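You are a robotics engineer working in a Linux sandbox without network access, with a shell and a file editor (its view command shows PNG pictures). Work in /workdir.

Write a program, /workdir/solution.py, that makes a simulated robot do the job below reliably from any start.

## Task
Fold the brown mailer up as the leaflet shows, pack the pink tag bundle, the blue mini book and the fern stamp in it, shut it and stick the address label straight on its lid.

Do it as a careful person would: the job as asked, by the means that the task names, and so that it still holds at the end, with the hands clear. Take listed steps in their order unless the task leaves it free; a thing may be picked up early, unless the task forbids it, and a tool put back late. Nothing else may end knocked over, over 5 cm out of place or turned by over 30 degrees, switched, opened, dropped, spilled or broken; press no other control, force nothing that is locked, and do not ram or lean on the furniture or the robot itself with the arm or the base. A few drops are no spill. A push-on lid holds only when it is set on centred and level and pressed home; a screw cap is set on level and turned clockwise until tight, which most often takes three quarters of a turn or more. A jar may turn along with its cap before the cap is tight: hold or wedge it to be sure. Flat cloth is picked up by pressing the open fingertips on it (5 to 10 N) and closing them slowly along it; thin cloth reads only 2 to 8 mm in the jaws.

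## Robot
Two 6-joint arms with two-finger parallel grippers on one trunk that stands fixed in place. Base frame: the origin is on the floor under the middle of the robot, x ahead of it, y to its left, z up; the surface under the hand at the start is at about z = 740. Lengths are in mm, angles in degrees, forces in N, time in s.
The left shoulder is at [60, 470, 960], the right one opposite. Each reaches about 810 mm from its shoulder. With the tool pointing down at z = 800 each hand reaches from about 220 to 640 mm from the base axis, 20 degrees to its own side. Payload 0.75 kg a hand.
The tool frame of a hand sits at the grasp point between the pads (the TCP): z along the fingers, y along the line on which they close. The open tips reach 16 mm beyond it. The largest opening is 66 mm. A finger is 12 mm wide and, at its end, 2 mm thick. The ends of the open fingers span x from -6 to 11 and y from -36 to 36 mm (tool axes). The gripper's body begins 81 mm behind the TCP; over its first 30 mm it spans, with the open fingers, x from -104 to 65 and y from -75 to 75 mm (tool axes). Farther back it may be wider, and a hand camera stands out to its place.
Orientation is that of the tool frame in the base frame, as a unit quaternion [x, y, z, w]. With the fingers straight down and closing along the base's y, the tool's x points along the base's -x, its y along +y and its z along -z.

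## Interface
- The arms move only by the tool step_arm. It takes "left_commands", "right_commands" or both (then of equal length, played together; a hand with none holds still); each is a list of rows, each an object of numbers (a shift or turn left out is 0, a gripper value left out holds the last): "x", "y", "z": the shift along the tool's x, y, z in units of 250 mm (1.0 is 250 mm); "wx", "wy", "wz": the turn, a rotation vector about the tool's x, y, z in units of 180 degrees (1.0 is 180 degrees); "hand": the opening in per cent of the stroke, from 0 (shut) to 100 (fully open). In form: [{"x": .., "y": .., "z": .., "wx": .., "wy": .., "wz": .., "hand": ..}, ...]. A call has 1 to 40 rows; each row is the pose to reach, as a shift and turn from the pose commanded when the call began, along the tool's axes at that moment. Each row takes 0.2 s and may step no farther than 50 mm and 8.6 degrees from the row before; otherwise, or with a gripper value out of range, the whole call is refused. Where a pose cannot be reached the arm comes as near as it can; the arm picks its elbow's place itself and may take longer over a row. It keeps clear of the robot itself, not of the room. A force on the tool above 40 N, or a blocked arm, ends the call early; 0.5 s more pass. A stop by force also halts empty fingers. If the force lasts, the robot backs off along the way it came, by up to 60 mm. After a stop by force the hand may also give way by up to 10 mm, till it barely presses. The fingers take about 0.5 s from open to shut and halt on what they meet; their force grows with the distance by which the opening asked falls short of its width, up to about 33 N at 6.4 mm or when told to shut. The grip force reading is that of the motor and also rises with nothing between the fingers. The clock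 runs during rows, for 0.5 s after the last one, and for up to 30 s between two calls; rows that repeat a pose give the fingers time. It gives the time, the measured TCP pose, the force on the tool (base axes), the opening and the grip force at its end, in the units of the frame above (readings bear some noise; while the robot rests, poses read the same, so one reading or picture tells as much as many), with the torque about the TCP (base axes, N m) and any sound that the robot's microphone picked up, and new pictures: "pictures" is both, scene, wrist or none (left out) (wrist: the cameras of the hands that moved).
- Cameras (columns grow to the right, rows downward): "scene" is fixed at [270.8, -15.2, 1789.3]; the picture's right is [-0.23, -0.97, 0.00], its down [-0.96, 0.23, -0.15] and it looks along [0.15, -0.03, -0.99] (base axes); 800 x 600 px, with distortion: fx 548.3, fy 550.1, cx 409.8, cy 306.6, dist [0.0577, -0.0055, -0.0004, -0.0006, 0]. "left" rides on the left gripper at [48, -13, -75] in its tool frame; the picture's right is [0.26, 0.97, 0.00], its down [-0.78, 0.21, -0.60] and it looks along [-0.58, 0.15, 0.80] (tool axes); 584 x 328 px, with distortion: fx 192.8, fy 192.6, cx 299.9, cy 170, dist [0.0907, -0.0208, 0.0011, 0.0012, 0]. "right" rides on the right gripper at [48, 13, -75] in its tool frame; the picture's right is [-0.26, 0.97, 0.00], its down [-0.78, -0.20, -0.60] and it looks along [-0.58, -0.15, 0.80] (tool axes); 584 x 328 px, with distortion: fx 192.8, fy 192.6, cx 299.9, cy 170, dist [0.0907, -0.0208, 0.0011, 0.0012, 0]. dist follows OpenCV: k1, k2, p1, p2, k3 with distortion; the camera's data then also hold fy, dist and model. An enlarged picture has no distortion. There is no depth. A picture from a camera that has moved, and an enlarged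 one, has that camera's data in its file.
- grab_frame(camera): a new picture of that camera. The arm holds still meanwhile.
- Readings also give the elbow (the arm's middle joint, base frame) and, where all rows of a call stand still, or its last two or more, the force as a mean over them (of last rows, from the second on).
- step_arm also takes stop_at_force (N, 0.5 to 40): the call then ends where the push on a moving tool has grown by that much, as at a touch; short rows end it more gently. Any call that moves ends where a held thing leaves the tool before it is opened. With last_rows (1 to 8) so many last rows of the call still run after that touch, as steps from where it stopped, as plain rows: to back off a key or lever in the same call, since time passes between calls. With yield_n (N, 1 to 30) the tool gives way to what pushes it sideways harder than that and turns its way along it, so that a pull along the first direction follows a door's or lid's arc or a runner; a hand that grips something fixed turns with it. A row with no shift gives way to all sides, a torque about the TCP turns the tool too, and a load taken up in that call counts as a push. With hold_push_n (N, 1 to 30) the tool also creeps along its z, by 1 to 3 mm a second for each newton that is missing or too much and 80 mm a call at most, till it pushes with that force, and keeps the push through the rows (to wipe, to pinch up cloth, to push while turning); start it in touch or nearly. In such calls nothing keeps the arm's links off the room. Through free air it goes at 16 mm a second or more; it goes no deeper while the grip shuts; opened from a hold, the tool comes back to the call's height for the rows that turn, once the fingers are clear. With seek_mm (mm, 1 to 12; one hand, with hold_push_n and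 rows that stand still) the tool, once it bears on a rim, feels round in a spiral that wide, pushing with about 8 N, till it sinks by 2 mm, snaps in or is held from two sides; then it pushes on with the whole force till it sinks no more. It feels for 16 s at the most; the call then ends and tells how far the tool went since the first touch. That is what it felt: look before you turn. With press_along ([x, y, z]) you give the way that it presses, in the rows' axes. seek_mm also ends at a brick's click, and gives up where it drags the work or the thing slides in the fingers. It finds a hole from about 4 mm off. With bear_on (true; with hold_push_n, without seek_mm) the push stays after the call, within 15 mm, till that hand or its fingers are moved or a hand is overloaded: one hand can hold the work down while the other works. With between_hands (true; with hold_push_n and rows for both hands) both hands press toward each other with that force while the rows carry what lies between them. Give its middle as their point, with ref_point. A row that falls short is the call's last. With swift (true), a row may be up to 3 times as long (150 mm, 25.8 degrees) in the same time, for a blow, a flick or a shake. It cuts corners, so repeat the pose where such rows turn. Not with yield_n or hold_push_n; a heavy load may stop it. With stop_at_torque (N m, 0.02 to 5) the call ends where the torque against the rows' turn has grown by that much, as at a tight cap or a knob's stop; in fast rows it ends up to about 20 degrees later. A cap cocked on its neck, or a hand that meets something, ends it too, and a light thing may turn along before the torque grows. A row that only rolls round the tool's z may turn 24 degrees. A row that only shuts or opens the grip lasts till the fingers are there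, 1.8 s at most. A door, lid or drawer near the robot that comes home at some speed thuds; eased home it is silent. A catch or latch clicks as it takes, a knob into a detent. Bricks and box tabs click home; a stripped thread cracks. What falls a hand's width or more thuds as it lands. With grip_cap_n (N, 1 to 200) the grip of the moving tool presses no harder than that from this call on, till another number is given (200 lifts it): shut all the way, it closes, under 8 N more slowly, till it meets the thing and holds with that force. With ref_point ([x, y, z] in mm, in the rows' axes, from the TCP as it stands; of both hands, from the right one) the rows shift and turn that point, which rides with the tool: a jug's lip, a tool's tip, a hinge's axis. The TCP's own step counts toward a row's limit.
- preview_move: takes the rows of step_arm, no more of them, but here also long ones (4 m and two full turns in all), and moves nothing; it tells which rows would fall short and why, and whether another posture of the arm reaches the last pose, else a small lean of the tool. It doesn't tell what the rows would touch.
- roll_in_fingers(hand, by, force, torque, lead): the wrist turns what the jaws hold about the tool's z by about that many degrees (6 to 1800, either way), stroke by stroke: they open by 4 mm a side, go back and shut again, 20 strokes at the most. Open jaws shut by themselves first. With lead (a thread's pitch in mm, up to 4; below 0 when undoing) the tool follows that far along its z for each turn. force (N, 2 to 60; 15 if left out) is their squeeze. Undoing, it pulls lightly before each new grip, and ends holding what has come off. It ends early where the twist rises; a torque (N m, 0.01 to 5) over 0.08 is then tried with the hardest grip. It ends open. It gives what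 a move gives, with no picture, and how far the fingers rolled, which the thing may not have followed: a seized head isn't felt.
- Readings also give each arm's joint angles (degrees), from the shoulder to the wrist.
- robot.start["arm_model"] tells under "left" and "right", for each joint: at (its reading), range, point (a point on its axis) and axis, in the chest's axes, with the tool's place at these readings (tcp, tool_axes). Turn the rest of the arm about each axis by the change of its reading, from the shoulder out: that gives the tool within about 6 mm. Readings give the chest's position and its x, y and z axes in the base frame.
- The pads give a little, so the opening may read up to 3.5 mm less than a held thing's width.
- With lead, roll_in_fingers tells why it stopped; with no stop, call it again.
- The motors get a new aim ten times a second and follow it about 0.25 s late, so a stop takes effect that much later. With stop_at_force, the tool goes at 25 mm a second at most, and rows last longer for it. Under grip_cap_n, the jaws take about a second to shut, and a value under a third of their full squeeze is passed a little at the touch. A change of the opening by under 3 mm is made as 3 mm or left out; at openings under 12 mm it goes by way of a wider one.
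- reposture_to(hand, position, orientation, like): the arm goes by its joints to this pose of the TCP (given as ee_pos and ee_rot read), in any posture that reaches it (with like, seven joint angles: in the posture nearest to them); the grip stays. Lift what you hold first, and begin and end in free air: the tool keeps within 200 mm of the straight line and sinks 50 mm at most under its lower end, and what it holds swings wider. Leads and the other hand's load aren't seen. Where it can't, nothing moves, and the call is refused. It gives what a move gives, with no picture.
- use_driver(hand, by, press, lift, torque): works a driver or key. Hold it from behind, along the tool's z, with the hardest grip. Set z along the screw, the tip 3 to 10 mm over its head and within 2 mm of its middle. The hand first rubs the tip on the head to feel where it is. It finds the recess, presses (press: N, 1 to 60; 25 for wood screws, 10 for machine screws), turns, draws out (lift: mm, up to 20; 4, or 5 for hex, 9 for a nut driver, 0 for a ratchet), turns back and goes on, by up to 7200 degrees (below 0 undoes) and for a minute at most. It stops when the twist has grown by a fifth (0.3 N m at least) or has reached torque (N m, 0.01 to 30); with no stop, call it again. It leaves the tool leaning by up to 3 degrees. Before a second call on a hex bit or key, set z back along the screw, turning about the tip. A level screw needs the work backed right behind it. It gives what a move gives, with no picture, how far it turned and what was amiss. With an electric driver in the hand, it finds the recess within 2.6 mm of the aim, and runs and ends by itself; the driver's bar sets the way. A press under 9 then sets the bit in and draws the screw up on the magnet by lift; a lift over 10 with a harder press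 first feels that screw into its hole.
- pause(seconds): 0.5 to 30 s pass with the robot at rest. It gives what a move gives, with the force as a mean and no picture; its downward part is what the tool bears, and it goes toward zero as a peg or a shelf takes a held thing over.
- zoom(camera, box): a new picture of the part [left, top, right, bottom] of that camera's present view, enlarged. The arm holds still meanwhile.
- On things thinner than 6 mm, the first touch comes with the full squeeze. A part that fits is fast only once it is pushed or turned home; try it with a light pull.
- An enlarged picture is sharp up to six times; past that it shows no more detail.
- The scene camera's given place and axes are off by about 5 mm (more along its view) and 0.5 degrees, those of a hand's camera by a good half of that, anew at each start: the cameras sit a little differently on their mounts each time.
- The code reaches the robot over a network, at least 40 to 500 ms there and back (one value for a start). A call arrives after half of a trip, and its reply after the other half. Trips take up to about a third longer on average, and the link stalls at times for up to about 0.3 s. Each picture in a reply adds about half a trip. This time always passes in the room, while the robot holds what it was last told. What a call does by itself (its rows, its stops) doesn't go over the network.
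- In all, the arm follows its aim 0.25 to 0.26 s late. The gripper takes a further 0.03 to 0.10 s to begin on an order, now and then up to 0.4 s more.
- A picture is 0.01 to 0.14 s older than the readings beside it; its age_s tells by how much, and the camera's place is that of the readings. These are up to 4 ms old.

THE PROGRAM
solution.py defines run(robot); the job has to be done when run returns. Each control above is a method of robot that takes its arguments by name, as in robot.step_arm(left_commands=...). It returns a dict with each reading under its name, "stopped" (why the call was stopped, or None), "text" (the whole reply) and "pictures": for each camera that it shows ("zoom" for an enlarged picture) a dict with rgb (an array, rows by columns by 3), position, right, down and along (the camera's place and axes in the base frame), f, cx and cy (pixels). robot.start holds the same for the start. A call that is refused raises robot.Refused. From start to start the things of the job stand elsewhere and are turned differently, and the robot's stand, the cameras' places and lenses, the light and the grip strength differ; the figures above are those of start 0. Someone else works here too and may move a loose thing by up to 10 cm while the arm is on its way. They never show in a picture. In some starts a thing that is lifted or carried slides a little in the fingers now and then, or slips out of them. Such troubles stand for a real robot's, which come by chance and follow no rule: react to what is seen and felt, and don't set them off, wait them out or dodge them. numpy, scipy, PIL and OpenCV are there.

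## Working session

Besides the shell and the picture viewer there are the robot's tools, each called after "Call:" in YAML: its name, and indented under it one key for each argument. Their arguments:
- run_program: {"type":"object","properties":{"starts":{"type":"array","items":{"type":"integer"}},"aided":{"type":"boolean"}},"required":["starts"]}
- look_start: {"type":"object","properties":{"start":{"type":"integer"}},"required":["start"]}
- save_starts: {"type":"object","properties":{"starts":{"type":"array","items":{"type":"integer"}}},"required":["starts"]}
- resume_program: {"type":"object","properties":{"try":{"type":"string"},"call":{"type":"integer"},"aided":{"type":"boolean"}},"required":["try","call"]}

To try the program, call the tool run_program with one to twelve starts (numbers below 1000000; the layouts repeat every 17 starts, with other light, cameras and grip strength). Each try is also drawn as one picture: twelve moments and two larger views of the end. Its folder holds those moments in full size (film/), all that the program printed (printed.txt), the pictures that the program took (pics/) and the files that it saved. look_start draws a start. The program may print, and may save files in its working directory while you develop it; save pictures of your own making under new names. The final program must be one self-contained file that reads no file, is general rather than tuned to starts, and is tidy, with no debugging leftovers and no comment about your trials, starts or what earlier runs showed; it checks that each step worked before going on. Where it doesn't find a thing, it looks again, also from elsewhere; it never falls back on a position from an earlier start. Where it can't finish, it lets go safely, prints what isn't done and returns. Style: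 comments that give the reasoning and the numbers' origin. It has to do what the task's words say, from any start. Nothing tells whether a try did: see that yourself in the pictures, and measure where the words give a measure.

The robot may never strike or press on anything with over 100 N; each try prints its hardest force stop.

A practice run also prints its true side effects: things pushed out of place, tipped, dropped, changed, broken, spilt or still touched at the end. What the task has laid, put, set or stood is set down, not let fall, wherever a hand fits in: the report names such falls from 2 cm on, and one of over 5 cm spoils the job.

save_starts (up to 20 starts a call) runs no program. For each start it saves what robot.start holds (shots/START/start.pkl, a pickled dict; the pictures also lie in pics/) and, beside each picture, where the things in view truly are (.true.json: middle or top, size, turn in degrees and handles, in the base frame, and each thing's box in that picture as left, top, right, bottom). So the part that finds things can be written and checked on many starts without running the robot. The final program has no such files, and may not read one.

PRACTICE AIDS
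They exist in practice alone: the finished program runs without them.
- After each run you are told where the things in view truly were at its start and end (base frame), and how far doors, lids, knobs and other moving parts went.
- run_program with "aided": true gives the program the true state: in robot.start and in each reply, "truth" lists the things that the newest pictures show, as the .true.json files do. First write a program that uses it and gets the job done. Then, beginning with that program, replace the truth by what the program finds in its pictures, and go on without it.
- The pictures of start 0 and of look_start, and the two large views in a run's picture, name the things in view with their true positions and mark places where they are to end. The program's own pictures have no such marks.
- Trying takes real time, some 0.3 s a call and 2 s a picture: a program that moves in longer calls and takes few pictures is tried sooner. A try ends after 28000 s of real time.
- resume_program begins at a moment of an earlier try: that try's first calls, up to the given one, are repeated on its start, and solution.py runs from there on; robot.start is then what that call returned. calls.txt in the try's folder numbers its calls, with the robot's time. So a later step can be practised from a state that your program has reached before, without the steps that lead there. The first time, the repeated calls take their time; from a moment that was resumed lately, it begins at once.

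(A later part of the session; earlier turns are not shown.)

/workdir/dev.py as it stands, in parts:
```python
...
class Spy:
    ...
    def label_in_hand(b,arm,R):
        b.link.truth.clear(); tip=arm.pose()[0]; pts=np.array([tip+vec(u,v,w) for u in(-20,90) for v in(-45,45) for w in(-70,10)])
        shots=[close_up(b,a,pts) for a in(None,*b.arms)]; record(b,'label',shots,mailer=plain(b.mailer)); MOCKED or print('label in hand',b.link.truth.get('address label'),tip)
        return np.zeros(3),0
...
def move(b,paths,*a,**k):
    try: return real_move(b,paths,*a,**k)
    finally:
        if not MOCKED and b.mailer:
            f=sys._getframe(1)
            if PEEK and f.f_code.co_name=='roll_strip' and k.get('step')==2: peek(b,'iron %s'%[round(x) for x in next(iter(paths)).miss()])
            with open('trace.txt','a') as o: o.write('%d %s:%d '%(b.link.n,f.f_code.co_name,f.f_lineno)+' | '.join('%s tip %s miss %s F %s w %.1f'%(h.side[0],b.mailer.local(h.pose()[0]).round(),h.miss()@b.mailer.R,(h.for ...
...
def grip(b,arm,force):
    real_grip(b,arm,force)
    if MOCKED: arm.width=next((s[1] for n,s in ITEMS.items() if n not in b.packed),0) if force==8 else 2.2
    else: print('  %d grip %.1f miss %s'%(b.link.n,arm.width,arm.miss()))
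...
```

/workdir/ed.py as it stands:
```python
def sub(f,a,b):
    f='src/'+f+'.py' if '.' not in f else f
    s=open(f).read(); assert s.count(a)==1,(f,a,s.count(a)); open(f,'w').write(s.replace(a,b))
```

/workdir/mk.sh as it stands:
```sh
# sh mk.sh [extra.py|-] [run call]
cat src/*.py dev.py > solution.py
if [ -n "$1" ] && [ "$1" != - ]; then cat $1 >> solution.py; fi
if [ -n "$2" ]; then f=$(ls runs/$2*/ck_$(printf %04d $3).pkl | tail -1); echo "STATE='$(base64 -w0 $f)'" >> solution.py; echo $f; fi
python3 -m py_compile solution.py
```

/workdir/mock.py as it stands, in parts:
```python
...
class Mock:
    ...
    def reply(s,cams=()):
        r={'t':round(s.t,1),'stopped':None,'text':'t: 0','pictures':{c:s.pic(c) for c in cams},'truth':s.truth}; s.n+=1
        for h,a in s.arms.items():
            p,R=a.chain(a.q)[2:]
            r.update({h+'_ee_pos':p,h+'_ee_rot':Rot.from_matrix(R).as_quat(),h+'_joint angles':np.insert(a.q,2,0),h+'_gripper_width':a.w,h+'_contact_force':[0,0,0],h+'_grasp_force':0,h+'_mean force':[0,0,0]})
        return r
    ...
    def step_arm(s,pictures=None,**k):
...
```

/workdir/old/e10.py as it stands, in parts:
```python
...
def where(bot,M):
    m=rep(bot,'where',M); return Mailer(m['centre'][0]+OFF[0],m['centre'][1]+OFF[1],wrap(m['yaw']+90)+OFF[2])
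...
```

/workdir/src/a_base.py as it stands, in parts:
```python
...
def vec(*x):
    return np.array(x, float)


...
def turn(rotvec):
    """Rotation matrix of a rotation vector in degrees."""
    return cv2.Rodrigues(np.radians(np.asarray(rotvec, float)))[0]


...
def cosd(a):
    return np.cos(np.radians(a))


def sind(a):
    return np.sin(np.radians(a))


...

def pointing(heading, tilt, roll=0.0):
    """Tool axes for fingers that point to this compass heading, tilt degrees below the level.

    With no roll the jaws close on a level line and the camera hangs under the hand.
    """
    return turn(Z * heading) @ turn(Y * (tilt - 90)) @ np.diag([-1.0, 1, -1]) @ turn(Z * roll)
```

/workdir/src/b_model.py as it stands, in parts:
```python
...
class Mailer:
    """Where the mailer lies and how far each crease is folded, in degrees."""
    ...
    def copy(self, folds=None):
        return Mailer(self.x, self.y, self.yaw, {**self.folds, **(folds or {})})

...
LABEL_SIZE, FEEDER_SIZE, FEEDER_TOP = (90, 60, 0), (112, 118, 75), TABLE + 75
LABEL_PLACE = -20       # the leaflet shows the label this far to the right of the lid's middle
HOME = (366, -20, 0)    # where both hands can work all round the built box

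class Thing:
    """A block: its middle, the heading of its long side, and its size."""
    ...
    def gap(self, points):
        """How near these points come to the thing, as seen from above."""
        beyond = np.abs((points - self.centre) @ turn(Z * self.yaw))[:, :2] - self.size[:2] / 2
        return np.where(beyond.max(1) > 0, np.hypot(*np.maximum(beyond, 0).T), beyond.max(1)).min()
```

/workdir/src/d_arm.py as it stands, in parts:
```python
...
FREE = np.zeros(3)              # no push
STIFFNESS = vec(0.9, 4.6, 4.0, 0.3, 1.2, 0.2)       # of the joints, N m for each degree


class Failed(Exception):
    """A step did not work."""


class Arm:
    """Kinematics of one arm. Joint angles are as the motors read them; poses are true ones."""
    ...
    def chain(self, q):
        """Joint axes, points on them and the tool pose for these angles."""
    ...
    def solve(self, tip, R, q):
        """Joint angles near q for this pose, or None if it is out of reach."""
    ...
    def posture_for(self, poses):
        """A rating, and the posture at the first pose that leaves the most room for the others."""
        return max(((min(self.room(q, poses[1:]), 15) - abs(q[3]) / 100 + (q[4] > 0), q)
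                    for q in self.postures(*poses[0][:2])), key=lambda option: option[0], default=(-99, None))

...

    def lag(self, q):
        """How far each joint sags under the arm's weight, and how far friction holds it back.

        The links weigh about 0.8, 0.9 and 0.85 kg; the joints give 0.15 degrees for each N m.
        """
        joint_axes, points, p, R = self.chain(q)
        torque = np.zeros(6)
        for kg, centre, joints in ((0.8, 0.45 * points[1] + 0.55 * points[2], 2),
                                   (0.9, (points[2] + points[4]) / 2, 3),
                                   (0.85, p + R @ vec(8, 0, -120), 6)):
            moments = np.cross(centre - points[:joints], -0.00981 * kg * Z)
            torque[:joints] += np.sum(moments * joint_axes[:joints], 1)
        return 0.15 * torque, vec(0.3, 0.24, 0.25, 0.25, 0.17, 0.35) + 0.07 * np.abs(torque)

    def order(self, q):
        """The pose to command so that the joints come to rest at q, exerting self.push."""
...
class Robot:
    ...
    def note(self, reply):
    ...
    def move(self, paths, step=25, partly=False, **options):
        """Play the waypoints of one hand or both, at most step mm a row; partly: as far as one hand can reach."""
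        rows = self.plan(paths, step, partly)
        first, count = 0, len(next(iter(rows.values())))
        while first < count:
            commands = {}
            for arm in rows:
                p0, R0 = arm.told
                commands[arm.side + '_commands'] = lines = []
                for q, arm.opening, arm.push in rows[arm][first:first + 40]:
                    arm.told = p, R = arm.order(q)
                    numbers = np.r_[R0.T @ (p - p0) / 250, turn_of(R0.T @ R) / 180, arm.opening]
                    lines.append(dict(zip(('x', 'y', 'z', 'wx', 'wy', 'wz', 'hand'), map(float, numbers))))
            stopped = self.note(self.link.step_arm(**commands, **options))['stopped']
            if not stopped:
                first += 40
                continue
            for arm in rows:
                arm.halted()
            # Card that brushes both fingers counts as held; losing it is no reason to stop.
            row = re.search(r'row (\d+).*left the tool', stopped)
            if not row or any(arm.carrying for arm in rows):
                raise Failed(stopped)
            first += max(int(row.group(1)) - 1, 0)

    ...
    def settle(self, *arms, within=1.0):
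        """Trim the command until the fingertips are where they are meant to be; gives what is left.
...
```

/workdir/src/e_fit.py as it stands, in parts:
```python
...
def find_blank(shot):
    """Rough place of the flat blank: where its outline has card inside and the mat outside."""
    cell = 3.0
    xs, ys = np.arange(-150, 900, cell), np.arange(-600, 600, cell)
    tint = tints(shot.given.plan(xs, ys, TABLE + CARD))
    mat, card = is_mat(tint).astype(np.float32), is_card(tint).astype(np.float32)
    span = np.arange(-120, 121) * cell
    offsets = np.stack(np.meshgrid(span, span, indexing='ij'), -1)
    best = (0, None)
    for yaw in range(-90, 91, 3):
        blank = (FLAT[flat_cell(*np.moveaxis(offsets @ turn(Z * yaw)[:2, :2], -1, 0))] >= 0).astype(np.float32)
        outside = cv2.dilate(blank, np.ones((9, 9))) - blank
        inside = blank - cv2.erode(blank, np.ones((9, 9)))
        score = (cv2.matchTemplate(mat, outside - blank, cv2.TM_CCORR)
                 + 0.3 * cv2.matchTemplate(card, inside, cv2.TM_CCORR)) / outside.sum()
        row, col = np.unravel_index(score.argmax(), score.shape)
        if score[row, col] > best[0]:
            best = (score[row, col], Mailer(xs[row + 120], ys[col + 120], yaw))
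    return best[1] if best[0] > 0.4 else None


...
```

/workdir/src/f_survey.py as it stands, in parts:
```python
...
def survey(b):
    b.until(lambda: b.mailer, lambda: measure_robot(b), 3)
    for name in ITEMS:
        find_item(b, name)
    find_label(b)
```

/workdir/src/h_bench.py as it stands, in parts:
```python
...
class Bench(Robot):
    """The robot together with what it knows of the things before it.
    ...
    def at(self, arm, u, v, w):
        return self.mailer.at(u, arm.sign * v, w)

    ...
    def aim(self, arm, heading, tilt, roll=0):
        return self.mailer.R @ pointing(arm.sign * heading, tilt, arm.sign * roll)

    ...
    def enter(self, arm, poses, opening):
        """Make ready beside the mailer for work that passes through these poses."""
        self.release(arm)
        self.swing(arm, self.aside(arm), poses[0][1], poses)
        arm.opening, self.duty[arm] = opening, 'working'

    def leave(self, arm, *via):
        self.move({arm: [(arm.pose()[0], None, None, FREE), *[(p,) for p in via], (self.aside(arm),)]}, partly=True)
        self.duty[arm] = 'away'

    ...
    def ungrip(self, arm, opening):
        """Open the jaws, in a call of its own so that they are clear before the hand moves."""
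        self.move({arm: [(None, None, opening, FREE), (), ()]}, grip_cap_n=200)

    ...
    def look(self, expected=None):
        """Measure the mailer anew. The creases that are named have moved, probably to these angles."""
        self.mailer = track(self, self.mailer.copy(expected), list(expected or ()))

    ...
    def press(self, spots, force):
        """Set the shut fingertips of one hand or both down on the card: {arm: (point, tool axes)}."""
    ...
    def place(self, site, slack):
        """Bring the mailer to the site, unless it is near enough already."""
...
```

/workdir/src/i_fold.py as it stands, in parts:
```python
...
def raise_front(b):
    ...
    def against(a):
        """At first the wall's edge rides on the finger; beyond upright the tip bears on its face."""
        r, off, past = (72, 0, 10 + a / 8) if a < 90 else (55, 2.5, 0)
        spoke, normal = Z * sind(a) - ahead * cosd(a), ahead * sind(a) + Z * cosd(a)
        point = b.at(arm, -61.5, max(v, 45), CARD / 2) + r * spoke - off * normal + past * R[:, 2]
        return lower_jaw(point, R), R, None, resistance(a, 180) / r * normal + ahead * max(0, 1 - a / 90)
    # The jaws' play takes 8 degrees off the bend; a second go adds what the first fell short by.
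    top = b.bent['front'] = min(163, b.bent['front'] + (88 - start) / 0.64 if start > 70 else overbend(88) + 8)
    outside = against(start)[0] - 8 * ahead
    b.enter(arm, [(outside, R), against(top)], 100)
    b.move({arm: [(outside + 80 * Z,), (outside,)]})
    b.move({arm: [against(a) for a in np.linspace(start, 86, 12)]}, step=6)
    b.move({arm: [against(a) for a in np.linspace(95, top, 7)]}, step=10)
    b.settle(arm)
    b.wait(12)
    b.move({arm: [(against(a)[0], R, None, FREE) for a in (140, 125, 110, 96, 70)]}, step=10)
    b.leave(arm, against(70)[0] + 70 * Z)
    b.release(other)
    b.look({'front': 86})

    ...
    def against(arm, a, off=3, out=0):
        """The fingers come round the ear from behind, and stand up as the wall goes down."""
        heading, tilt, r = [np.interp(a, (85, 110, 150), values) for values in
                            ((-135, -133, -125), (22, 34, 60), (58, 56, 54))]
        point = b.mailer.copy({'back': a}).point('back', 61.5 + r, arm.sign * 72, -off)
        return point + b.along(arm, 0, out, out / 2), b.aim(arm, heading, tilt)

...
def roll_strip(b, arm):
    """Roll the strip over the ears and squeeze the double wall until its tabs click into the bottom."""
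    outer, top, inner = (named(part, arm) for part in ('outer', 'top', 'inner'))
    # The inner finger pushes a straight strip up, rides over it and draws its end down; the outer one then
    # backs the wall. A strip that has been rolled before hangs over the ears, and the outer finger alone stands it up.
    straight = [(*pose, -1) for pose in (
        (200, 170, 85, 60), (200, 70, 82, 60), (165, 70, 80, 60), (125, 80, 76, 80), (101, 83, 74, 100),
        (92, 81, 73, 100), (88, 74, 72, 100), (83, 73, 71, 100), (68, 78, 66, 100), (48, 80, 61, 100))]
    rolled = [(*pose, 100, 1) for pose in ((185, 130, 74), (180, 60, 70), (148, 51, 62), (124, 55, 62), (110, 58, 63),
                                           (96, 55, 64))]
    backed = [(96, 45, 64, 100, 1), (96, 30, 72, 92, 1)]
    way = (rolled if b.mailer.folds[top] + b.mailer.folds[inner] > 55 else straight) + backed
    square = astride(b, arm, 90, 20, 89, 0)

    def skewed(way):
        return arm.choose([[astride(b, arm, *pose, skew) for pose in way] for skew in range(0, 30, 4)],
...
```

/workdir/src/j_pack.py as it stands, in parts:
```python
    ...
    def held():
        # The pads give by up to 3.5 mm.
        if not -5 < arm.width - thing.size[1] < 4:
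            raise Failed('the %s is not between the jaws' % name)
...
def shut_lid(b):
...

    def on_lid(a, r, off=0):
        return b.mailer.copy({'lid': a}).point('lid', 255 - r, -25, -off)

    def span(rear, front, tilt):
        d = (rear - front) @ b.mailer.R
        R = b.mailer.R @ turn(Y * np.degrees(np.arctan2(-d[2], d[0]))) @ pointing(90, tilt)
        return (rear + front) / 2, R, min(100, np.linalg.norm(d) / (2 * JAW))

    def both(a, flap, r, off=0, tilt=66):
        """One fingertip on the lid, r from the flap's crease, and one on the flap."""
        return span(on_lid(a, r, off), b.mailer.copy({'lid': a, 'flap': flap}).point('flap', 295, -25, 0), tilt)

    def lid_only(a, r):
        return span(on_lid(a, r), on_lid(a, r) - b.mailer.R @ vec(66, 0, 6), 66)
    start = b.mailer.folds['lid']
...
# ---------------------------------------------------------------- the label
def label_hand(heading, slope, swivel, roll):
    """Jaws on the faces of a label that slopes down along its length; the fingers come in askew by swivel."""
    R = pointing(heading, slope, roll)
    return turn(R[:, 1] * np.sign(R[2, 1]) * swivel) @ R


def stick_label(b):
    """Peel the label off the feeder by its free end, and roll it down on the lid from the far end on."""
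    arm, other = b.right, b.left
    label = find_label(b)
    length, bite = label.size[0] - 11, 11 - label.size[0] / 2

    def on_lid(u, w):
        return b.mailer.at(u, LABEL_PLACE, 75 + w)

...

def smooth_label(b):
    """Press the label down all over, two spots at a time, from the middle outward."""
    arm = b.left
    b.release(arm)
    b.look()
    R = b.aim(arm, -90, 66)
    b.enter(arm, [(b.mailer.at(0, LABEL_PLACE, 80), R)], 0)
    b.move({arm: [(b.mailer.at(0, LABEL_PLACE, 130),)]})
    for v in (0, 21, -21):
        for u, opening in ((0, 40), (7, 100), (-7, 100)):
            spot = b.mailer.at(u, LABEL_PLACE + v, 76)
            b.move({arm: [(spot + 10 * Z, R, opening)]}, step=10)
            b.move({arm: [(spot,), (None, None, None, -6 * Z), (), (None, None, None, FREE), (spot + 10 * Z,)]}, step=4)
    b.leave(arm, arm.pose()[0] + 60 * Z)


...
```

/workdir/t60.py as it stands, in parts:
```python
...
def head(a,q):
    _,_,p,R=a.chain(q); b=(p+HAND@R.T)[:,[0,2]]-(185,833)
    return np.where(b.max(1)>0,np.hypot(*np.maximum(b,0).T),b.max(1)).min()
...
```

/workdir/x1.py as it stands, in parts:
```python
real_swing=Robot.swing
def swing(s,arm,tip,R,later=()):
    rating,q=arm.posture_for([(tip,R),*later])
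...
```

```bash
cd /workdir; cat > t61.py <<'E'
exec(open('t60.py').read().split("seen=set()")[0])
print(Rr.range)
LAB=[(495,-374,19),(422,-306,-8),(378,-333,-19),(434,-364,-10),(362,-446,-22),(403,-382,30),(463,-277,-28),(494,-429,37),(412,-326,9),(424,-454,30),(474,-335,29),(415,-287,-3),(360,-397,3),(408,-386,17),(356,-355,-1),(467,-340,-11),(380,-379,25)]
M=Mailer(366,-20,0)
print(label_hand(0,30,35,90).round(2),label_hand(0,30,35,-90).round(2))
for k,(x,y,h) in enumerate(LAB):
    label=Thing((x,y,815),h,LABEL_SIZE); bite=-34; out=[]
    for sw in(22,35,48,60,70):
      for roll in(90,-90):
        R,P=label_hand(h,30,sw,roll),label_hand(0,38,sw,roll); g=label.at(bite,0); on=lambda u,w:M.at(u,-20,75+w)
        poses=[(g-50*R[:,2]+90*Z,R),(label.at(bite-24,0),R),(g,R),(g+110*Z,R),(on(-14,95),P),(on(bite,7),P),(on(-56,9),P)]
        r,q=Rr.posture_for(poses); hs=[]
        if r>-50:
            for p in poses: q=Rr.solve(*p,q); hs.append(head(Rr,q))
            out.append('%d/%d: %2.0f %3.0f %3.0f'%(sw,roll,r,min(hs[:4]),min(hs[4:])))
        else: out.append('%d/%d: --        '%(sw,roll))
    print(k,' | '.join(out))
E
python3 t61.py
```

```text
[[-175.  175.]
 [-104.   70.]
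 [   2.  178.]
 [-175.  175.]
 [-105.  126.]
 [-175.  175.]]
[[-0.5  0.5  0.7]
 [ 0.8  0.   0.6]
 [ 0.3  0.9 -0.4]] [[ 0.5 -0.5  0.7]
 [-0.8  0.   0.6]
 [-0.3 -0.9 -0.4]]
0 22/90:  9  91  -1 | 22/-90:  9  90  -0 | 35/90: 11 108   3 | 35/-90: 10 106   4 | 48/90: 13 138   0 | 48/-90: 12 122  -2 | 60/90: 13 172  15 | 60/-90: 13 138  12 | 70/90: 15 189  30 | 70/-90: 15 153  27
1 22/90: 15  30  -1 | 22/-90: 15  30  -0 | 35/90: 11  27   3 | 35/-90: 11  28   4 | 48/90: 13  22   0 | 48/-90: 13  22  -2 | 60/90: 14  25  15 | 60/-90: 14  25  12 | 70/90: 15  27  30 | 70/-90: 15  25  27
2 22/90: 14  -9  -1 | 22/-90: 15  -9  -0 | 35/90:  5 -10   3 | 35/-90:  5 -11   4 | 48/90:  2  -5   0 | 48/-90:  2  -7  -2 | 60/90:  7  -9  15 | 60/-90:  6  -9  12 | 70/90: 15  -4  30 | 70/-90: 14  -6  27
3 22/90: 12  35  -1 | 22/-90: 13  35  -0 | 35/90: 11  30   3 | 35/-90: 11  30   4 | 48/90: 13  25   0 | 48/-90: 13  25  -2 | 60/90: 14  27  15 | 60/-90: 14  28  12 | 70/90: 15  32  30 | 70/-90: 15  29  27
4 22/90: -3 -25  -1 | 22/-90: -2 -25  -0 | 35/90: -4 -25   3 | 35/-90: -4 -24   4 | 48/90:  5 -22   0 | 48/-90:  4 -23  -2 | 60/90: 12 -16  15 | 60/-90: 12 -17  12 | 70/90: 15 -26  30 | 70/-90: 15 -24  27
5 22/90: 10  51  -1 | 22/-90:  9  36  -0 | 35/90: 10  67   3 | 35/-90: 10  45   4 | 48/90: 13  86   0 | 48/-90: 12  57  -2 | 60/90:  7 105  15 | 60/-90:  6  72  12 | 70/90: 15 121  30 | 70/-90: 15  87  27
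6 22/90: 15  44  -1 | 22/-90: 15  45  -0 | 35/90: 11  32   3 | 35/-90: 11  33   4 | 48/90: 14  20   0 | 48/-90: 13  21  -2 | 60/90: 15  25  15 | 60/-90: 15  23  12 | 70/90: 15  14  30 | 70/-90: 15  14  27
7 22/90:  9 134  -1 | 22/-90:  9 118  -0 | 35/90: 10 170   3 | 35/-90: 10 135   4 | 48/90:  4 193   0 | 48/-90:  4 156  -2 | 60/90:  7 212  15 | 60/-90:  6 175  12 | 70/90:  4 230  30 | 70/-90: --        
8 22/90: 11  30  -1 | 22/-90: 11  28  -0 | 35/90: 11  38   3 | 35/-90: 11  38   4 | 48/90: 13  43   0 | 48/-90: 13  43  -2 | 60/90: 14  55  15 | 60/-90: 14  48  12 | 70/90: 15  83  30 | 70/-90: 15  55  27
9 22/90: 10  65  -1 | 22/-90: 10  49  -0 | 35/90: 10  86   3 | 35/-90: 10  61   4 | 48/90:  7 107   0 | 48/-90:  7  76  -2 | 60/90:  7 126  15 | 60/-90:  6  91  12 | 70/90: 12 142  30 | 70/-90: 12 107  27
10 22/90:  9  97  -1 | 22/-90:  9  90  -0 | 35/90: 10 122   3 | 35/-90: 10 103   4 | 48/90: 13 153   0 | 48/-90: 12 120  -2 | 60/90:  9 174  15 | 60/-90: 10 138  12 | 70/90: 15 190  30 | 70/-90: 15 154  27
11 22/90: 14  25  -1 | 22/-90: 14  24  -0 | 35/90: 11  29   3 | 35/-90: 11  29   4 | 48/90: 13  28   0 | 48/-90: 13  27  -2 | 60/90: 14  28  15 | 60/-90: 14  28  12 | 70/90: 15  37  30 | 70/-90: 15  35  27
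12 22/90: -0 -20  -1 | 22/-90: -1 -20  -0 | 35/90:  9 -17   3 | 35/-90:  8 -19   4 | 48/90: 13  -2   0 | 48/-90: 12  -5  -2 | 60/90: 14   9  15 | 60/-90: 14   9  12 | 70/90: 15  11  30 | 70/-90: 15  11  27
13 22/90: 10  36  -1 | 22/-90: 10  34  -0 | 35/90: 11  46   3 | 35/-90: 11  40   4 | 48/90: 13  58   0 | 48/-90: 12  46  -2 | 60/90: 13  81  15 | 60/-90: 13  55  12 | 70/90: 15  98  30 | 70/-90: 15  65  27
14 22/90: -2 -20  -1 | 22/-90: -1 -21  -0 | 35/90:  1 -25   3 | 35/-90:  1 -24   4 | 48/90: 10 -12   0 | 48/-90:  9 -15  -2 | 60/90: 14   4  15 | 60/-90: 14   1  12 | 70/90: 15   3  30 | 70/-90: 15   1  27
15 22/90: 13  49  -1 | 22/-90: 13  50  -0 | 35/90: 11  45   3 | 35/-90: 11  45   4 | 48/90: 13  46   0 | 48/-90: 13  47  -2 | 60/90: 14  43  15 | 60/-90: 14  42  12 | 70/90: 15  60  30 | 70/-90: 15  58  27
16 22/90: 10  22  -1 | 22/-90: 10  20  -0 | 35/90: 10  40   3 | 35/-90: 10  29   4 | 48/90: 13  54   0 | 48/-90: 12  34  -2 | 60/90:  9  72  15 | 60/-90:  9  43  12 | 70/90: 15  87  30 | 70/-90: 15  54  27
```

```bash
cd /workdir; cat > t62.py <<'E'
exec(open('t61.py').read().split("print(label_hand")[0])
def parts(a,q):
    _,_,p,R=a.chain(q); b=(p+HAND@R.T)[:,[0,2]]-(185,833); d=np.where(b.max(1)>0,np.hypot(*np.maximum(b,0).T),b.max(1))
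    return d[:56].min(),d[56:].min()
for k in(2,4,12,14):
    x,y,h=LAB[k]; label=Thing((x,y,815),h,LABEL_SIZE); bite=-34; print(k,LAB[k])
    for sl in(0,15,30,38,46,54,62):
      out=[]
      for sw in(-35,-20,0,20,35,48,60,70,80,90):
        R=label_hand(h,sl,sw,90); g=label.at(bite,0)
        poses=[(g-50*R[:,2]+90*Z,R),(g-22*R[:,2],R),(g,R),(g+110*Z,R)]
        r,q=Rr.posture_for(poses); hs=[]
        if r>-50:
            for p in poses: q=Rr.solve(*p,q); hs.append(parts(Rr,q))
            out.append('%d:%3.0f %3.0f %3.0f'%(sw,r,*np.min(hs,0)))
        else: out.append('%d: --        '%(sw))
      print('  ',sl,' | '.join(out))
E
python3 t62.py
```

```text
[[-175.  175.]
 [-104.   70.]
 [   2.  178.]
 [-175.  175.]
 [-105.  126.]
 [-175.  175.]]
2 (378, -333, -19)
   0 -35: 15 -12 -35 | -20: 15 -22 -56 | 0: 15 -15 -56 | 20: 15  -3 -56 | 35:  5  -3 -56 | 48: --         | 60:  7   7 -56 | 70: 14  18 -42 | 80: 15  34  -5 | 90: 15  53  36
   15 -35: 15  -1  -2 | -20: 15  -5  -6 | 0: 15  -6  -9 | 20: 14  -2 -15 | 35:  1  -2 -19 | 48: --         | 60:  5   4 -28 | 70: 14  15 -23 | 80: 15  29 -12 | 90: 15  48  28
   30 -35: 16  36  43 | -20: 15  13  34 | 0: 15  -4  25 | 20: 15  -6  16 | 35:  5  -6  10 | 48:  2  -0   2 | 60:  7  11  -4 | 70: 15  23   3 | 80: 15  31  -9 | 90: 15  48  23
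   38 -35: 16  38  63 | -20: 15  21  53 | 0: 15  15  43 | 20: 15   4  35 | 35:  7   2  26 | 48:  5   0  16 | 60: 10  10   5 | 70: 15  22   6 | 80: 15  37   1 | 90: 15  49  21
   46 -35: 11  50  81 | -20: 14  39  73 | 0: 15  28  63 | 20: 13  18  50 | 35:  2   9  41 | 48:  9  13  31 | 60: 12  11  17 | 70: 15  21   8 | 80: 15  33  13 | 90: 15  48  21
   54 -35: 11  64  99 | -20: 14  55  93 | 0: 14  45  82 | 20:  7  33  66 | 35:  4  26  56 | 48: 13  17  44 | 60: 15  18  30 | 70: 15  21  12 | 80: 15  32  25 | 90: 15  44  21
   62 -35: 10  74 118 | -20: 14  67 113 | 0: 14  57 101 | 20:  2  48  83 | 35:  7  38  68 | 48: 15  28  57 | 60: 15  28  41 | 70: 15  25  21 | 80: 15  31  34 | 90: 15  41  23
4 (362, -446, -22)
   0 -35: 15 -25 -39 | -20: 15 -36 -56 | 0: 13 -32 -56 | 20: -5  -7 -56 | 35: --         | 48:  5 -16 -56 | 60: 14 -11 -56 | 70: 15  -1 -56 | 80: 15  13 -32 | 90: 15  31   8
   15 -35: 15  -4  -3 | -20: 15  -7  -8 | 0: 13 -15 -14 | 20: --         | 35: --         | 48:  4 -12 -25 | 60: 15 -12 -31 | 70: 15  -4 -27 | 80: 15   9 -33 | 90: 15  27  -0
   30 -35: 15  26  37 | -20: 15   2  27 | 0: 13  -8  17 | 20: -2 -17   8 | 35: -2 -16   2 | 48:  7 -18  -3 | 60: 15  -8 -10 | 70: 15   5 -21 | 80: 15  11 -13 | 90: 15  26  -5
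   38 -35: 16  29  55 | -20: 15  15  46 | 0: 14   1  37 | 20:  0  -3  24 | 35:  2 -10  17 | 48:  9  -7   6 | 60: 15  -9  -3 | 70: 15   2 -13 | 80: 15  16  -3 | 90: 15  28  -7
   46 -35: 14  42  73 | -20: 14  30  66 | 0: 14  18  56 | 20: -0   7  41 | 35:  6   3  29 | 48: 12  -5  19 | 60: 15  -4   7 | 70: 15   1  -8 | 80: 15  12   7 | 90: 15  27  -7
   54 -35: 14  54  91 | -20: 14  43  86 | 0: 12  32  75 | 20:  3  24  57 | 35: 11  12  41 | 48: 15   4  30 | 60: 15   7  16 | 70: 15   1   0 | 80: 15  11   7 | 90: 15  23  -7
   62 -35: 14  64 110 | -20: 14  57 105 | 0:  9  46  93 | 20:  5  34  73 | 35: 15  25  54 | 48: 15  15  41 | 60: 15   8  26 | 70: 15   9   7 | 80: 15  11   5 | 90: 15  20  -4
12 (360, -397, 3)
   0 -35: 15 -41 -56 | -20: 15 -32 -56 | 0: -2 -11 -56 | 20: --         | 35: 10 -15 -56 | 48: 15  -2 -56 | 60: 15  17 -17 | 70: 15  37  25 | 80: 15  60  71 | 90: 15  83 112
   15 -35: 15 -13 -16 | -20: 15 -23 -15 | 0: --         | 20: --         | 35:  9  -4 -12 | 48: 15  -4 -14 | 60: 15  14 -13 | 70: 15  34  20 | 80: 15  56  64 | 90: 15  78 104
   30 -35: 15 -15  14 | -20: 15 -15  16 | 0:  2  -8  17 | 20:  1 -10  19 | 35: 11  -8  18 | 48: 15  10  20 | 60: 15  30  21 | 70: 15  40  27 | 80: 15  58  64 | 90: 15  78  98
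   38 -35: 15  -1  31 | -20: 15  -0  32 | 0:  4   0  37 | 20:  5   1  38 | 35: 14   5  37 | 48: 15  10  38 | 60: 15  29  40 | 70: 15  47  43 | 80: 15  63  66 | 90: 15  79  96
   46 -35: 14  11  47 | -20: 14  12  49 | 0:  7  16  56 | 20: 10  16  54 | 35: 15  16  56 | 48: 15  18  54 | 60: 15  30  56 | 70: 15  46  59 | 80: 15  63  71 | 90: 15  78  96
   54 -35: 14  25  61 | -20: 14  28  66 | 0:  5  28  75 | 20: 13  29  71 | 35: 15  31  71 | 48: 15  32  71 | 60: 15  35  70 | 70: 15  46  73 | 80: 15  61  80 | 90: 15  74  96
   62 -35: 14  38  74 | -20: 14  39  82 | 0:  3  43  94 | 20: 12  44  87 | 35: 16  44  83 | 48: 15  44  85 | 60: 15  46  84 | 70: 15  50  84 | 80: 15  61  88 | 90: 15  71  98
14 (356, -355, -1)
   0 -35: 15 -46 -56 | -20: 15 -40 -56 | 0: 11 -14 -56 | 20: --         | 35: -1 -22 -56 | 48: 11 -11 -56 | 60: 15   6 -37 | 70: 15  25   4 | 80: 15  47  49 | 90: 15  71  96
   15 -35: 15 -12 -16 | -20: 15 -25 -15 | 0:  9 -27 -14 | 20: --         | 35: --         | 48: 10  -7 -16 | 60: 15   3 -16 | 70: 15  21  -2 | 80: 15  42  42 | 90: 15  66  88
   30 -35: 15 -15  16 | -20: 15 -15  17 | 0: 11 -11  17 | 20: -1 -16  16 | 35:  3 -16  14 | 48: 12  -1  14 | 60: 15  18  14 | 70: 15  29  13 | 80: 15  45  41 | 90: 15  66  82
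   38 -35: 15  -1  34 | -20: 15  -3  33 | 0: 13  -3  36 | 20:  3  -3  31 | 35:  7  -1  31 | 48: 15  -1  30 | 60: 15  16  31 | 70: 15  34  30 | 80: 15  50  43 | 90: 15  68  80
   46 -35: 14  12  50 | -20: 14  12  49 | 0: 14  15  55 | 20:  4  11  48 | 35: 11  10  47 | 48: 15  12  46 | 60: 15  17  45 | 70: 15  32  46 | 80: 15  49  49 | 90: 15  67  80
   54 -35: 14  26  64 | -20: 14  26  66 | 0: 10  25  74 | 20:  5  25  64 | 35: 15  24  61 | 48: 15  24  60 | 60: 15  24  59 | 70: 15  33  60 | 80: 15  47  59 | 90: 15  62  80
   62 -35: 14  39  77 | -20: 14  39  83 | 0:  7  41  93 | 20:  7  37  81 | 35: 15  36  73 | 48: 15  36  72 | 60: 15  36  71 | 70: 15  37  73 | 80: 15  47  71 | 90: 15  59  82
```

```bash
cd /workdir; grep -h "out of reach" runs/*/printed.txt | cut -c1-260 | sed 's/^ *NOTE [0-9]*//' | sort -u | awk 'NR%6==1' | head -14; grep -n "^87[5-9]\|^88[0-3]" runs/060_start2/calls.txt | cut -c1-260; grep "^87[7-9]\|^88[0-8]" runs/060_start2/trace.txt
```

```text
 left hand out of reach, approached as far as the arm can: row 10 (row 10: the arm would meet the other arm; short by 5.0 mm and 0.0 degrees)
 left hand out of reach, approached as far as the arm can: row 19 (row 19: the arm would meet the other arm; short by 5.0 mm and 0.0 degrees)
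 left hand out of reach, approached as far as the arm can: row 3 (row 3: the arm would meet the robot's body; short by 4.0 mm and 0.0 degrees)
 left hand out of reach, approached as far as the arm can: row 9 (row 9: the arm would meet the other arm; short by 11.0 mm and 1.0 degrees)
 left hand out of reach, approached as far as the arm can: row 9 (row 9: the arm would meet the other arm; short by 26.0 mm and 2.0 degrees)
 right hand out of reach, approached as far as the arm can: row 1 (row 1: the arm would meet the robot's body; short by 11.0 mm and 1.0 degrees)
 right hand out of reach, approached as far as the arm can: row 10 (row 10: the arm would meet the robot's body; short by 3.0 mm and 0.0 degrees)
 right hand out of reach, approached as far as the arm can: row 13 (row 13: the arm would meet the robot's body; short by 21.0 mm and 0.0 degrees)
 right hand out of reach, approached as far as the arm can: row 4 (row 4: the arm would meet the robot's body; short by 4.0 mm and 0.0 degrees)
875:875 1512.8 s grab_frame
876:876 1513.0 s grab_frame
877:877 1517.4 s reposture_to
878:878 1518.8 s step_arm
879:879 1519.8 s step_arm
880:880 1520.6 s step_arm
881:881 1520.7 s zoom
882:882 1522.8 s step_arm
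883:883 1523.8 s step_arm
878 stick_label:1632 r tip [ -70. -292.  114.] miss [-0.3 -7.2 39.3] F [-1. -3.  3.] w 29.9
879 settle:559 r tip [ -70. -292.  114.] miss [-0.7 -6.9 38.7] F [ 1. -2.  3.] w 29.9
880 settle:559 r tip [ -70. -291.  117.] miss [-0.8 -6.1 42.2] F [ 1. -1. -4.] w 29.9
882 stick_label:1636 r tip [ -28. -308.  118.] miss [-1.2 -8.5 43. ] F [-3. -1.  2.] w 29.9
883 settle:559 r tip [ -30. -308.  108.] miss [-3.3 -7.8 33.5] F [-1. -3.  3.] w 29.9
884 settle:559 r tip [ -30. -307.  103.] miss [-3.2 -7.1 27.6] F [-0. -3.  3.] w 29.9
885 settle:559 r tip [ -31. -305.  106.] miss [-3.5 -5.4 31.1] F [-1. -0. -6.] w 29.9
886 stick_label:1638 r tip [ -30. -305.  114.] miss [-3.3 -5.4 35. ] F [ 1.  3. -5.] w 29.9
887 grip:875 r tip [ -30. -308.  116.] miss [-2.9 -8.  36.7] F [1. 0. 1.] w 0.0
888 stick_label:1641 r tip [ -38. -303.  168.] miss [-1.8 -6.4 35. ] F [ 3.  2. -2.] w 0.0
```

```bash
cd /workdir; cp -r src old/src_060; cat > e.py <<'E'
from ed import sub
sub('d_arm',"""            stopped = self.note(self.link.step_arm(**commands, **options))['stopped']
            if not stopped:
""","""            stopped = self.note(self.link.step_arm(**commands, **options))['stopped']
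            if not stopped and 'out of reach' in self.reply['text']:
                # The robot ends a call short of its own body, and that pose becomes the commanded one.
                for arm in rows:
                    arm.aim = arm.q
                    arm.told = arm.order(arm.q)
                if partly or all(np.linalg.norm(arm.pose()[0] - arm.pose(rows[arm][-1][0])[0]) < 12 for arm in rows):
                    return
                raise Failed('the robot is in its own way')
            if not stopped:
""")
sub('d_arm',"""STIFFNESS = vec(0.9, 4.6, 4.0, 0.3, 1.2, 0.2)       # of the joints, N m for each degree
""","""STIFFNESS = vec(0.9, 4.6, 4.0, 0.3, 1.2, 0.2)       # of the joints, N m for each degree
PLATFORM = vec(185, 833)        # x and z of the front top edge of the slab that the arms stand on
# Points on the hand's outline, in tool axes: the fingers' rail, the camera and the knob opposite, the wrist.
HAND = np.array([(x, y, z) for xs, ys, zs in (((-22, 22), range(-75, 76, 15), (-81, -111)),
                                              ((-104, -60, 65), (-28, 28), (-81, -111)),
                                              ((-38, 38), (-38, 38), range(-240, -119, 20)))
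                 for x in xs for y in ys for z in zs])
""")
sub('d_arm',"""    def lag(self, q):
""","""    def headroom(self, q):
        \"\"\"How near the hand is to the platform, in truth or as the robot reckons it from its readings.\"\"\"
        points = np.vstack([p + HAND @ R.T for _, _, p, R in (self.chain(q), self.chain(q + self.offsets))])
        return outside(points[:, ::2] - PLATFORM).min()

    def lag(self, q):
""")
sub('a_base',"""def pointing(""","""def outside(beyond):
    \"\"\"Distances from a square corner of points that lie this far beyond its two sides; below zero within.\"\"\"
    return np.where(beyond.max(1) > 0, np.hypot(*np.maximum(beyond, 0).T), beyond.max(1))


def pointing(""")
sub('b_model',"""        beyond = np.abs((points - self.centre) @ turn(Z * self.yaw))[:, :2] - self.size[:2] / 2
        return np.where(beyond.max(1) > 0, np.hypot(*np.maximum(beyond, 0).T), beyond.max(1)).min()
""","""        return outside(np.abs((points - self.centre) @ turn(Z * self.yaw))[:, :2] - self.size[:2] / 2).min()
""")
sub('e_fit',"""        outside = cv2.dilate(blank, np.ones((9, 9))) - blank
        inside = blank - cv2.erode(blank, np.ones((9, 9)))
        score = (cv2.matchTemplate(mat, outside - blank, cv2.TM_CCORR)
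                 + 0.3 * cv2.matchTemplate(card, inside, cv2.TM_CCORR)) / outside.sum()
""","""        around = cv2.dilate(blank, np.ones((9, 9))) - blank
        within = blank - cv2.erode(blank, np.ones((9, 9)))
        score = (cv2.matchTemplate(mat, around - blank, cv2.TM_CCORR)
                 + 0.3 * cv2.matchTemplate(card, within, cv2.TM_CCORR)) / around.sum()
""")
sub('i_fold',"""    outside = against(start)[0] - 8 * ahead
    b.enter(arm, [(outside, R), against(top)], 100)
    b.move({arm: [(outside + 80 * Z,), (outside,)]})
""","""    before = against(start)[0] - 8 * ahead
    b.enter(arm, [(before, R), against(top)], 100)
    b.move({arm: [(before + 80 * Z,), (before,)]})
""")
sub('i_fold',"(88, 74, 72, 100), (83, 73, 71, 100)","(88, 75, 72, 100), (83, 74, 71, 100)")
s=open('src/j_pack.py').read()
a=s.index('def stick_label(b):'); z=s.index('def smooth_label(b):')
s=s[:a]+'''def on_lid(b, u, w):
    """A point over the middle line of the label's place."""
    return b.mailer.at(u, LABEL_PLACE, LID_TOP + w)


def peel_label(b, arm):
    """Peel the label off the feeder by its free end; gives the swivel and roll with which it is held."""
    label = find_label(b)

    def lifted(length, slope):
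        """The point of the label that is this far out from the feeder's edge, 18 mm short of its middle."""
        return label.at(-18 - length * cosd(slope), 0, length * sind(slope))

    def poses(slope, *style):
        R, placing = label_hand(label.yaw, slope, *style), label_hand(b.mailer.yaw, LAYING, *style)
        return [(lifted(10, 0) - 40 * R[:, 2] + w * Z, R) for w in (90, 0)] + [(lifted(10, 0) + w * Z, R) for w in (0, 110)] + [
            (on_lid(b, u, w), placing) for u, w in ((-5, 110), (-34, 7), (-56, 12))]

    def rating(choice):
        least, q = arm.posture_for(poses(*choice))
        for pose in poses(*choice) if least > 0 else ():
            q = arm.solve(*pose, q)
            least = min(least, arm.headroom(q) - 8)
        return min(least, 6)
    # Where the feeder stands near the robot's platform, the hand has to come more steeply.
    slope, *style = max(((slope, swivel, roll) for slope in (46, 54, 62) for swivel in (22, 36, 8, 50)
                         for roll in (90, -90)), key=rating)
    way = poses(slope, *style)
    b.swing(arm, *way[0], way[1:])
    b.duty[arm], arm.opening = 'working', 56
    b.move({arm: [way[1]]})
    b.settle(arm)
    label = check_label(b, arm, label)
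    way = poses(slope, *style)
    b.move({arm: way[1:3]}, step=8)
    b.settle(arm)
    # The hand draws back as it shuts, so that the lower finger lifts the label's end without sliding on the glue.
    b.move({arm: [(None, None, 42), (), ()]})
    b.move({arm: [(way[2][0] + part * (lifted(15, slope / 2) - way[2][0]), None, 42 - 32 * part)
                  for part in (0.25, 0.5, 0.75, 1)]})
    b.grip(arm, 10)
    # 63 mm of the label stick to the liner; the part that is free is kept straight.
    b.move({arm: [(lifted(15.5 + k, slope - 10) + min(k, 63) * turn(Z * label.yaw)[:, 0],)
                  for k in (5, 10, 20, 30, 45, 63, 75, 90)]}, step=4)
    return style


def stick_label(b):
    """Set the label's far end down on the lid and lay the rest down from there."""
    arm, other = b.right, b.left
    style = peel_label(b, arm)
    b.look()
    R = label_hand(b.mailer.yaw, LAYING, *style)
    b.move({arm: [(arm.pose(arm.aim)[0] + 30 * Z,), (on_lid(b, -5, 105), R)]}, step=15)
    b.settle(arm)
    shift, skew = label_in_hand(b, arm, R)
    R = label_hand(b.mailer.yaw - skew, LAYING, *style)
    for slope in (62, LAYING, 40, 28, 16, 6):
        b.move({arm: [(on_lid(b, 45 - 78 * cosd(min(slope, LAYING)), 78 * sind(slope)) - shift, R)]}, step=4)
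        b.settle(arm)
    # The other hand holds the label down while the finger slides out from under the glue.
    b.press({other: (on_lid(b, 22, 0), b.aim(other, -90, 54))}, 5)
    b.duty[other] = 'lid'
    b.ungrip(arm, 15)
    b.move({arm: [(on_lid(b, u, w) - shift,) for u, w in ((-38, 10), (-46, 11), (-56, 12))]}, step=3)
    b.leave(arm, on_lid(b, -60, 55), b.mailer.at(-50, -150, 150))
    b.stuck = True


'''+s[z:]
s=s.replace("""def label_hand(heading""","""LAYING = 50     # slope of the hand that lays the label, steep enough to keep it off the platform


def label_hand(heading""")
s=s.replace("""    def on_lid(a, r, off=0):
        return b.mailer.copy({'lid': a})""","""    def lid_spot(a, r, off=0):
        return b.mailer.copy({'lid': a})""").replace("span(on_lid(a, r, off)","span(lid_spot(a, r, off)").replace("span(on_lid(a, r), on_lid(a, r)","span(lid_spot(a, r), lid_spot(a, r)")
s=s.replace("""    b.enter(arm, [(b.mailer.at(0, LABEL_PLACE, 80), R)], 0)
    b.move({arm: [(b.mailer.at(0, LABEL_PLACE, 130),)]})""","""    b.enter(arm, [(on_lid(b, 0, 5), R)], 0)
    b.move({arm: [(on_lid(b, 0, 55),)]})""").replace("spot = b.mailer.at(u, LABEL_PLACE + v, 76)","spot = b.mailer.at(u, LABEL_PLACE + v, LID_TOP + 1)")
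open('src/j_pack.py','w').write(s)
sub('b_model',"HOME = (366","LID_TOP = 75            # height of the shut mailer\nHOME = (366")
E
PYTHONPATH=. python3 e.py; cat > x2.py <<'E'
# label test on the flat blank's lid
LID_TOP=3
def real_run(robot):
    b=Bench(robot); survey(b); M=b.mailer; c=M.at(195,20,0); b.mailer=Mailer(c[0],c[1],0); Bench.look=lambda b,e=None:None
    print('aim',on_lid(b,0,0)-np.r_[b.OFF[1][:2],0])
    try:
        stick_label(b); smooth_label(b)
    except Failed as e: print('FAILED',e,traceback.format_exc()[-500:])
E
cat >> dev.py <<'E'
real_peel=peel_label
def peel_label(b,arm):
    s=real_peel(b,arm); print('label style',s,'tilt',round(np.degrees(np.arccos(abs(arm.pose()[1][2,1]))))); return s
E
sh mk.sh x1.py; time python3 mock.py 2 4 14 12 7 | grep -v '^     \|^  from\|^slide\|roll_strip\|raise_back\|bend_back'; sh mk.sh x2.py;  python3 mock.py 2 4 14 7
```

```text
label style [22, 90] tilt 46
MOCK call 688 move<move<stick_label right limit [ 36. -32. 147. 171. -20. -55.]
The mailer is folded, packed, shut and labelled.

start 2 t 1370 calls 717
label style [8, 90] tilt 46
MOCK call 688 move<move<stick_label hands near 9.0
The mailer is folded, packed, shut and labelled.

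start 4 t 1375 calls 718
MOCK: joint jump right [  0.   7.   2. -23.   0.  25.]
label style [8, 90] tilt 46
MOCK call 674 move<move<stick_label hands near 9.0
The mailer is folded, packed, shut and labelled.

start 14 t 1351 calls 704
label style [50, -90] tilt 46
The mailer is folded, packed, shut and labelled.

start 12 t 1370 calls 718
label style [36, 90] tilt 62
MOCK call 661 move<move<stick_label right singular [ 47.   7. 122.  90.   6.  31.]
MOCK: joint jump right [  3.   1.  -2. -42.  -4.  44.]
MOCK: joint jump right [  3.   1.  -2.  28.  -3. -26.]
MOCK call 665 move<move<stick_label right singular [ 58.  13. 117.  84.  -8.  47.]
The mailer is folded, packed, shut and labelled.

start 7 t 1352 calls 705
aim [481.7  27.2 743. ]
label style [22, 90] tilt 46

start 2 t 114 calls 58
aim [486.5 -19.6 743. ]
label style [8, 90] tilt 46
MOCK call 35 move<move<stick_label hands near 5.0
MOCK call 42 move<move<smooth_label left limit [ 43.  67.  34.  20.  62. -54.]
FAILED the left hand cannot reach [487. -41. 754.]     b.move({arm: [(spot + 10 * Z, R, opening)]}, step=10)
    ~~~~~~^^^^^^^^^^^^^^^^^^^^^^^^^^^^^^^^^^^^^^^^^^^^^^^
  File "solution.py", line 1912, in move
    try: return real_move(b,paths,*a,**k)
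                ~~~~~~~~~^^^^^^^^^^^^^^^^
  File "solution.py", line 509, in move
    rows = self.plan(paths, step, partly)
  File "solution.py", line 502, in plan
    raise Failed('the %s hand cannot reach %s' % (arm.side, np.round(goal[arm][0])))
Failed: the left hand cannot reach [487. -41. 754.]


start 4 t 98 calls 51
aim [481.9 -76.6 743. ]
MOCK: joint jump right [  0.   7.   2. -23.   0.  25.]
label style [8, 90] tilt 46
FAILED the left hand cannot reach its work ^^^^^^^^^^^^^^^^^^^^^^^^^^^^^^^^^^^
  File "solution.py", line 976, in press
    self.enter(arm, [(point + 100 * Z, R), (point, R)], 0)
    ~~~~~~~~~~^^^^^^^^^^^^^^^^^^^^^^^^^^^^^^^^^^^^^^^^^^^^
  File "solution.py", line 890, in enter
    self.swing(arm, self.aside(arm), poses[0][1], poses)
    ~~~~~~~~~~^^^^^^^^^^^^^^^^^^^^^^^^^^^^^^^^^^^^^^^^^^
  File "solution.py", line 544, in swing
    raise Failed('the %s hand cannot reach its work' % arm.side)
Failed: the left hand cannot reach its work


start 14 t 43 calls 30
aim [482.7  57.6 743. ]
label style [50, 90] tilt 46
MOCK call 28 move<move<stick_label right low [454. -81. 760.]
MOCK call 34 move<move<stick_label right low [444. -76. 728.]

start 7 t 116 calls 58
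real	1m9.137s
user	1m8.593s
sys	0m0.607s
```

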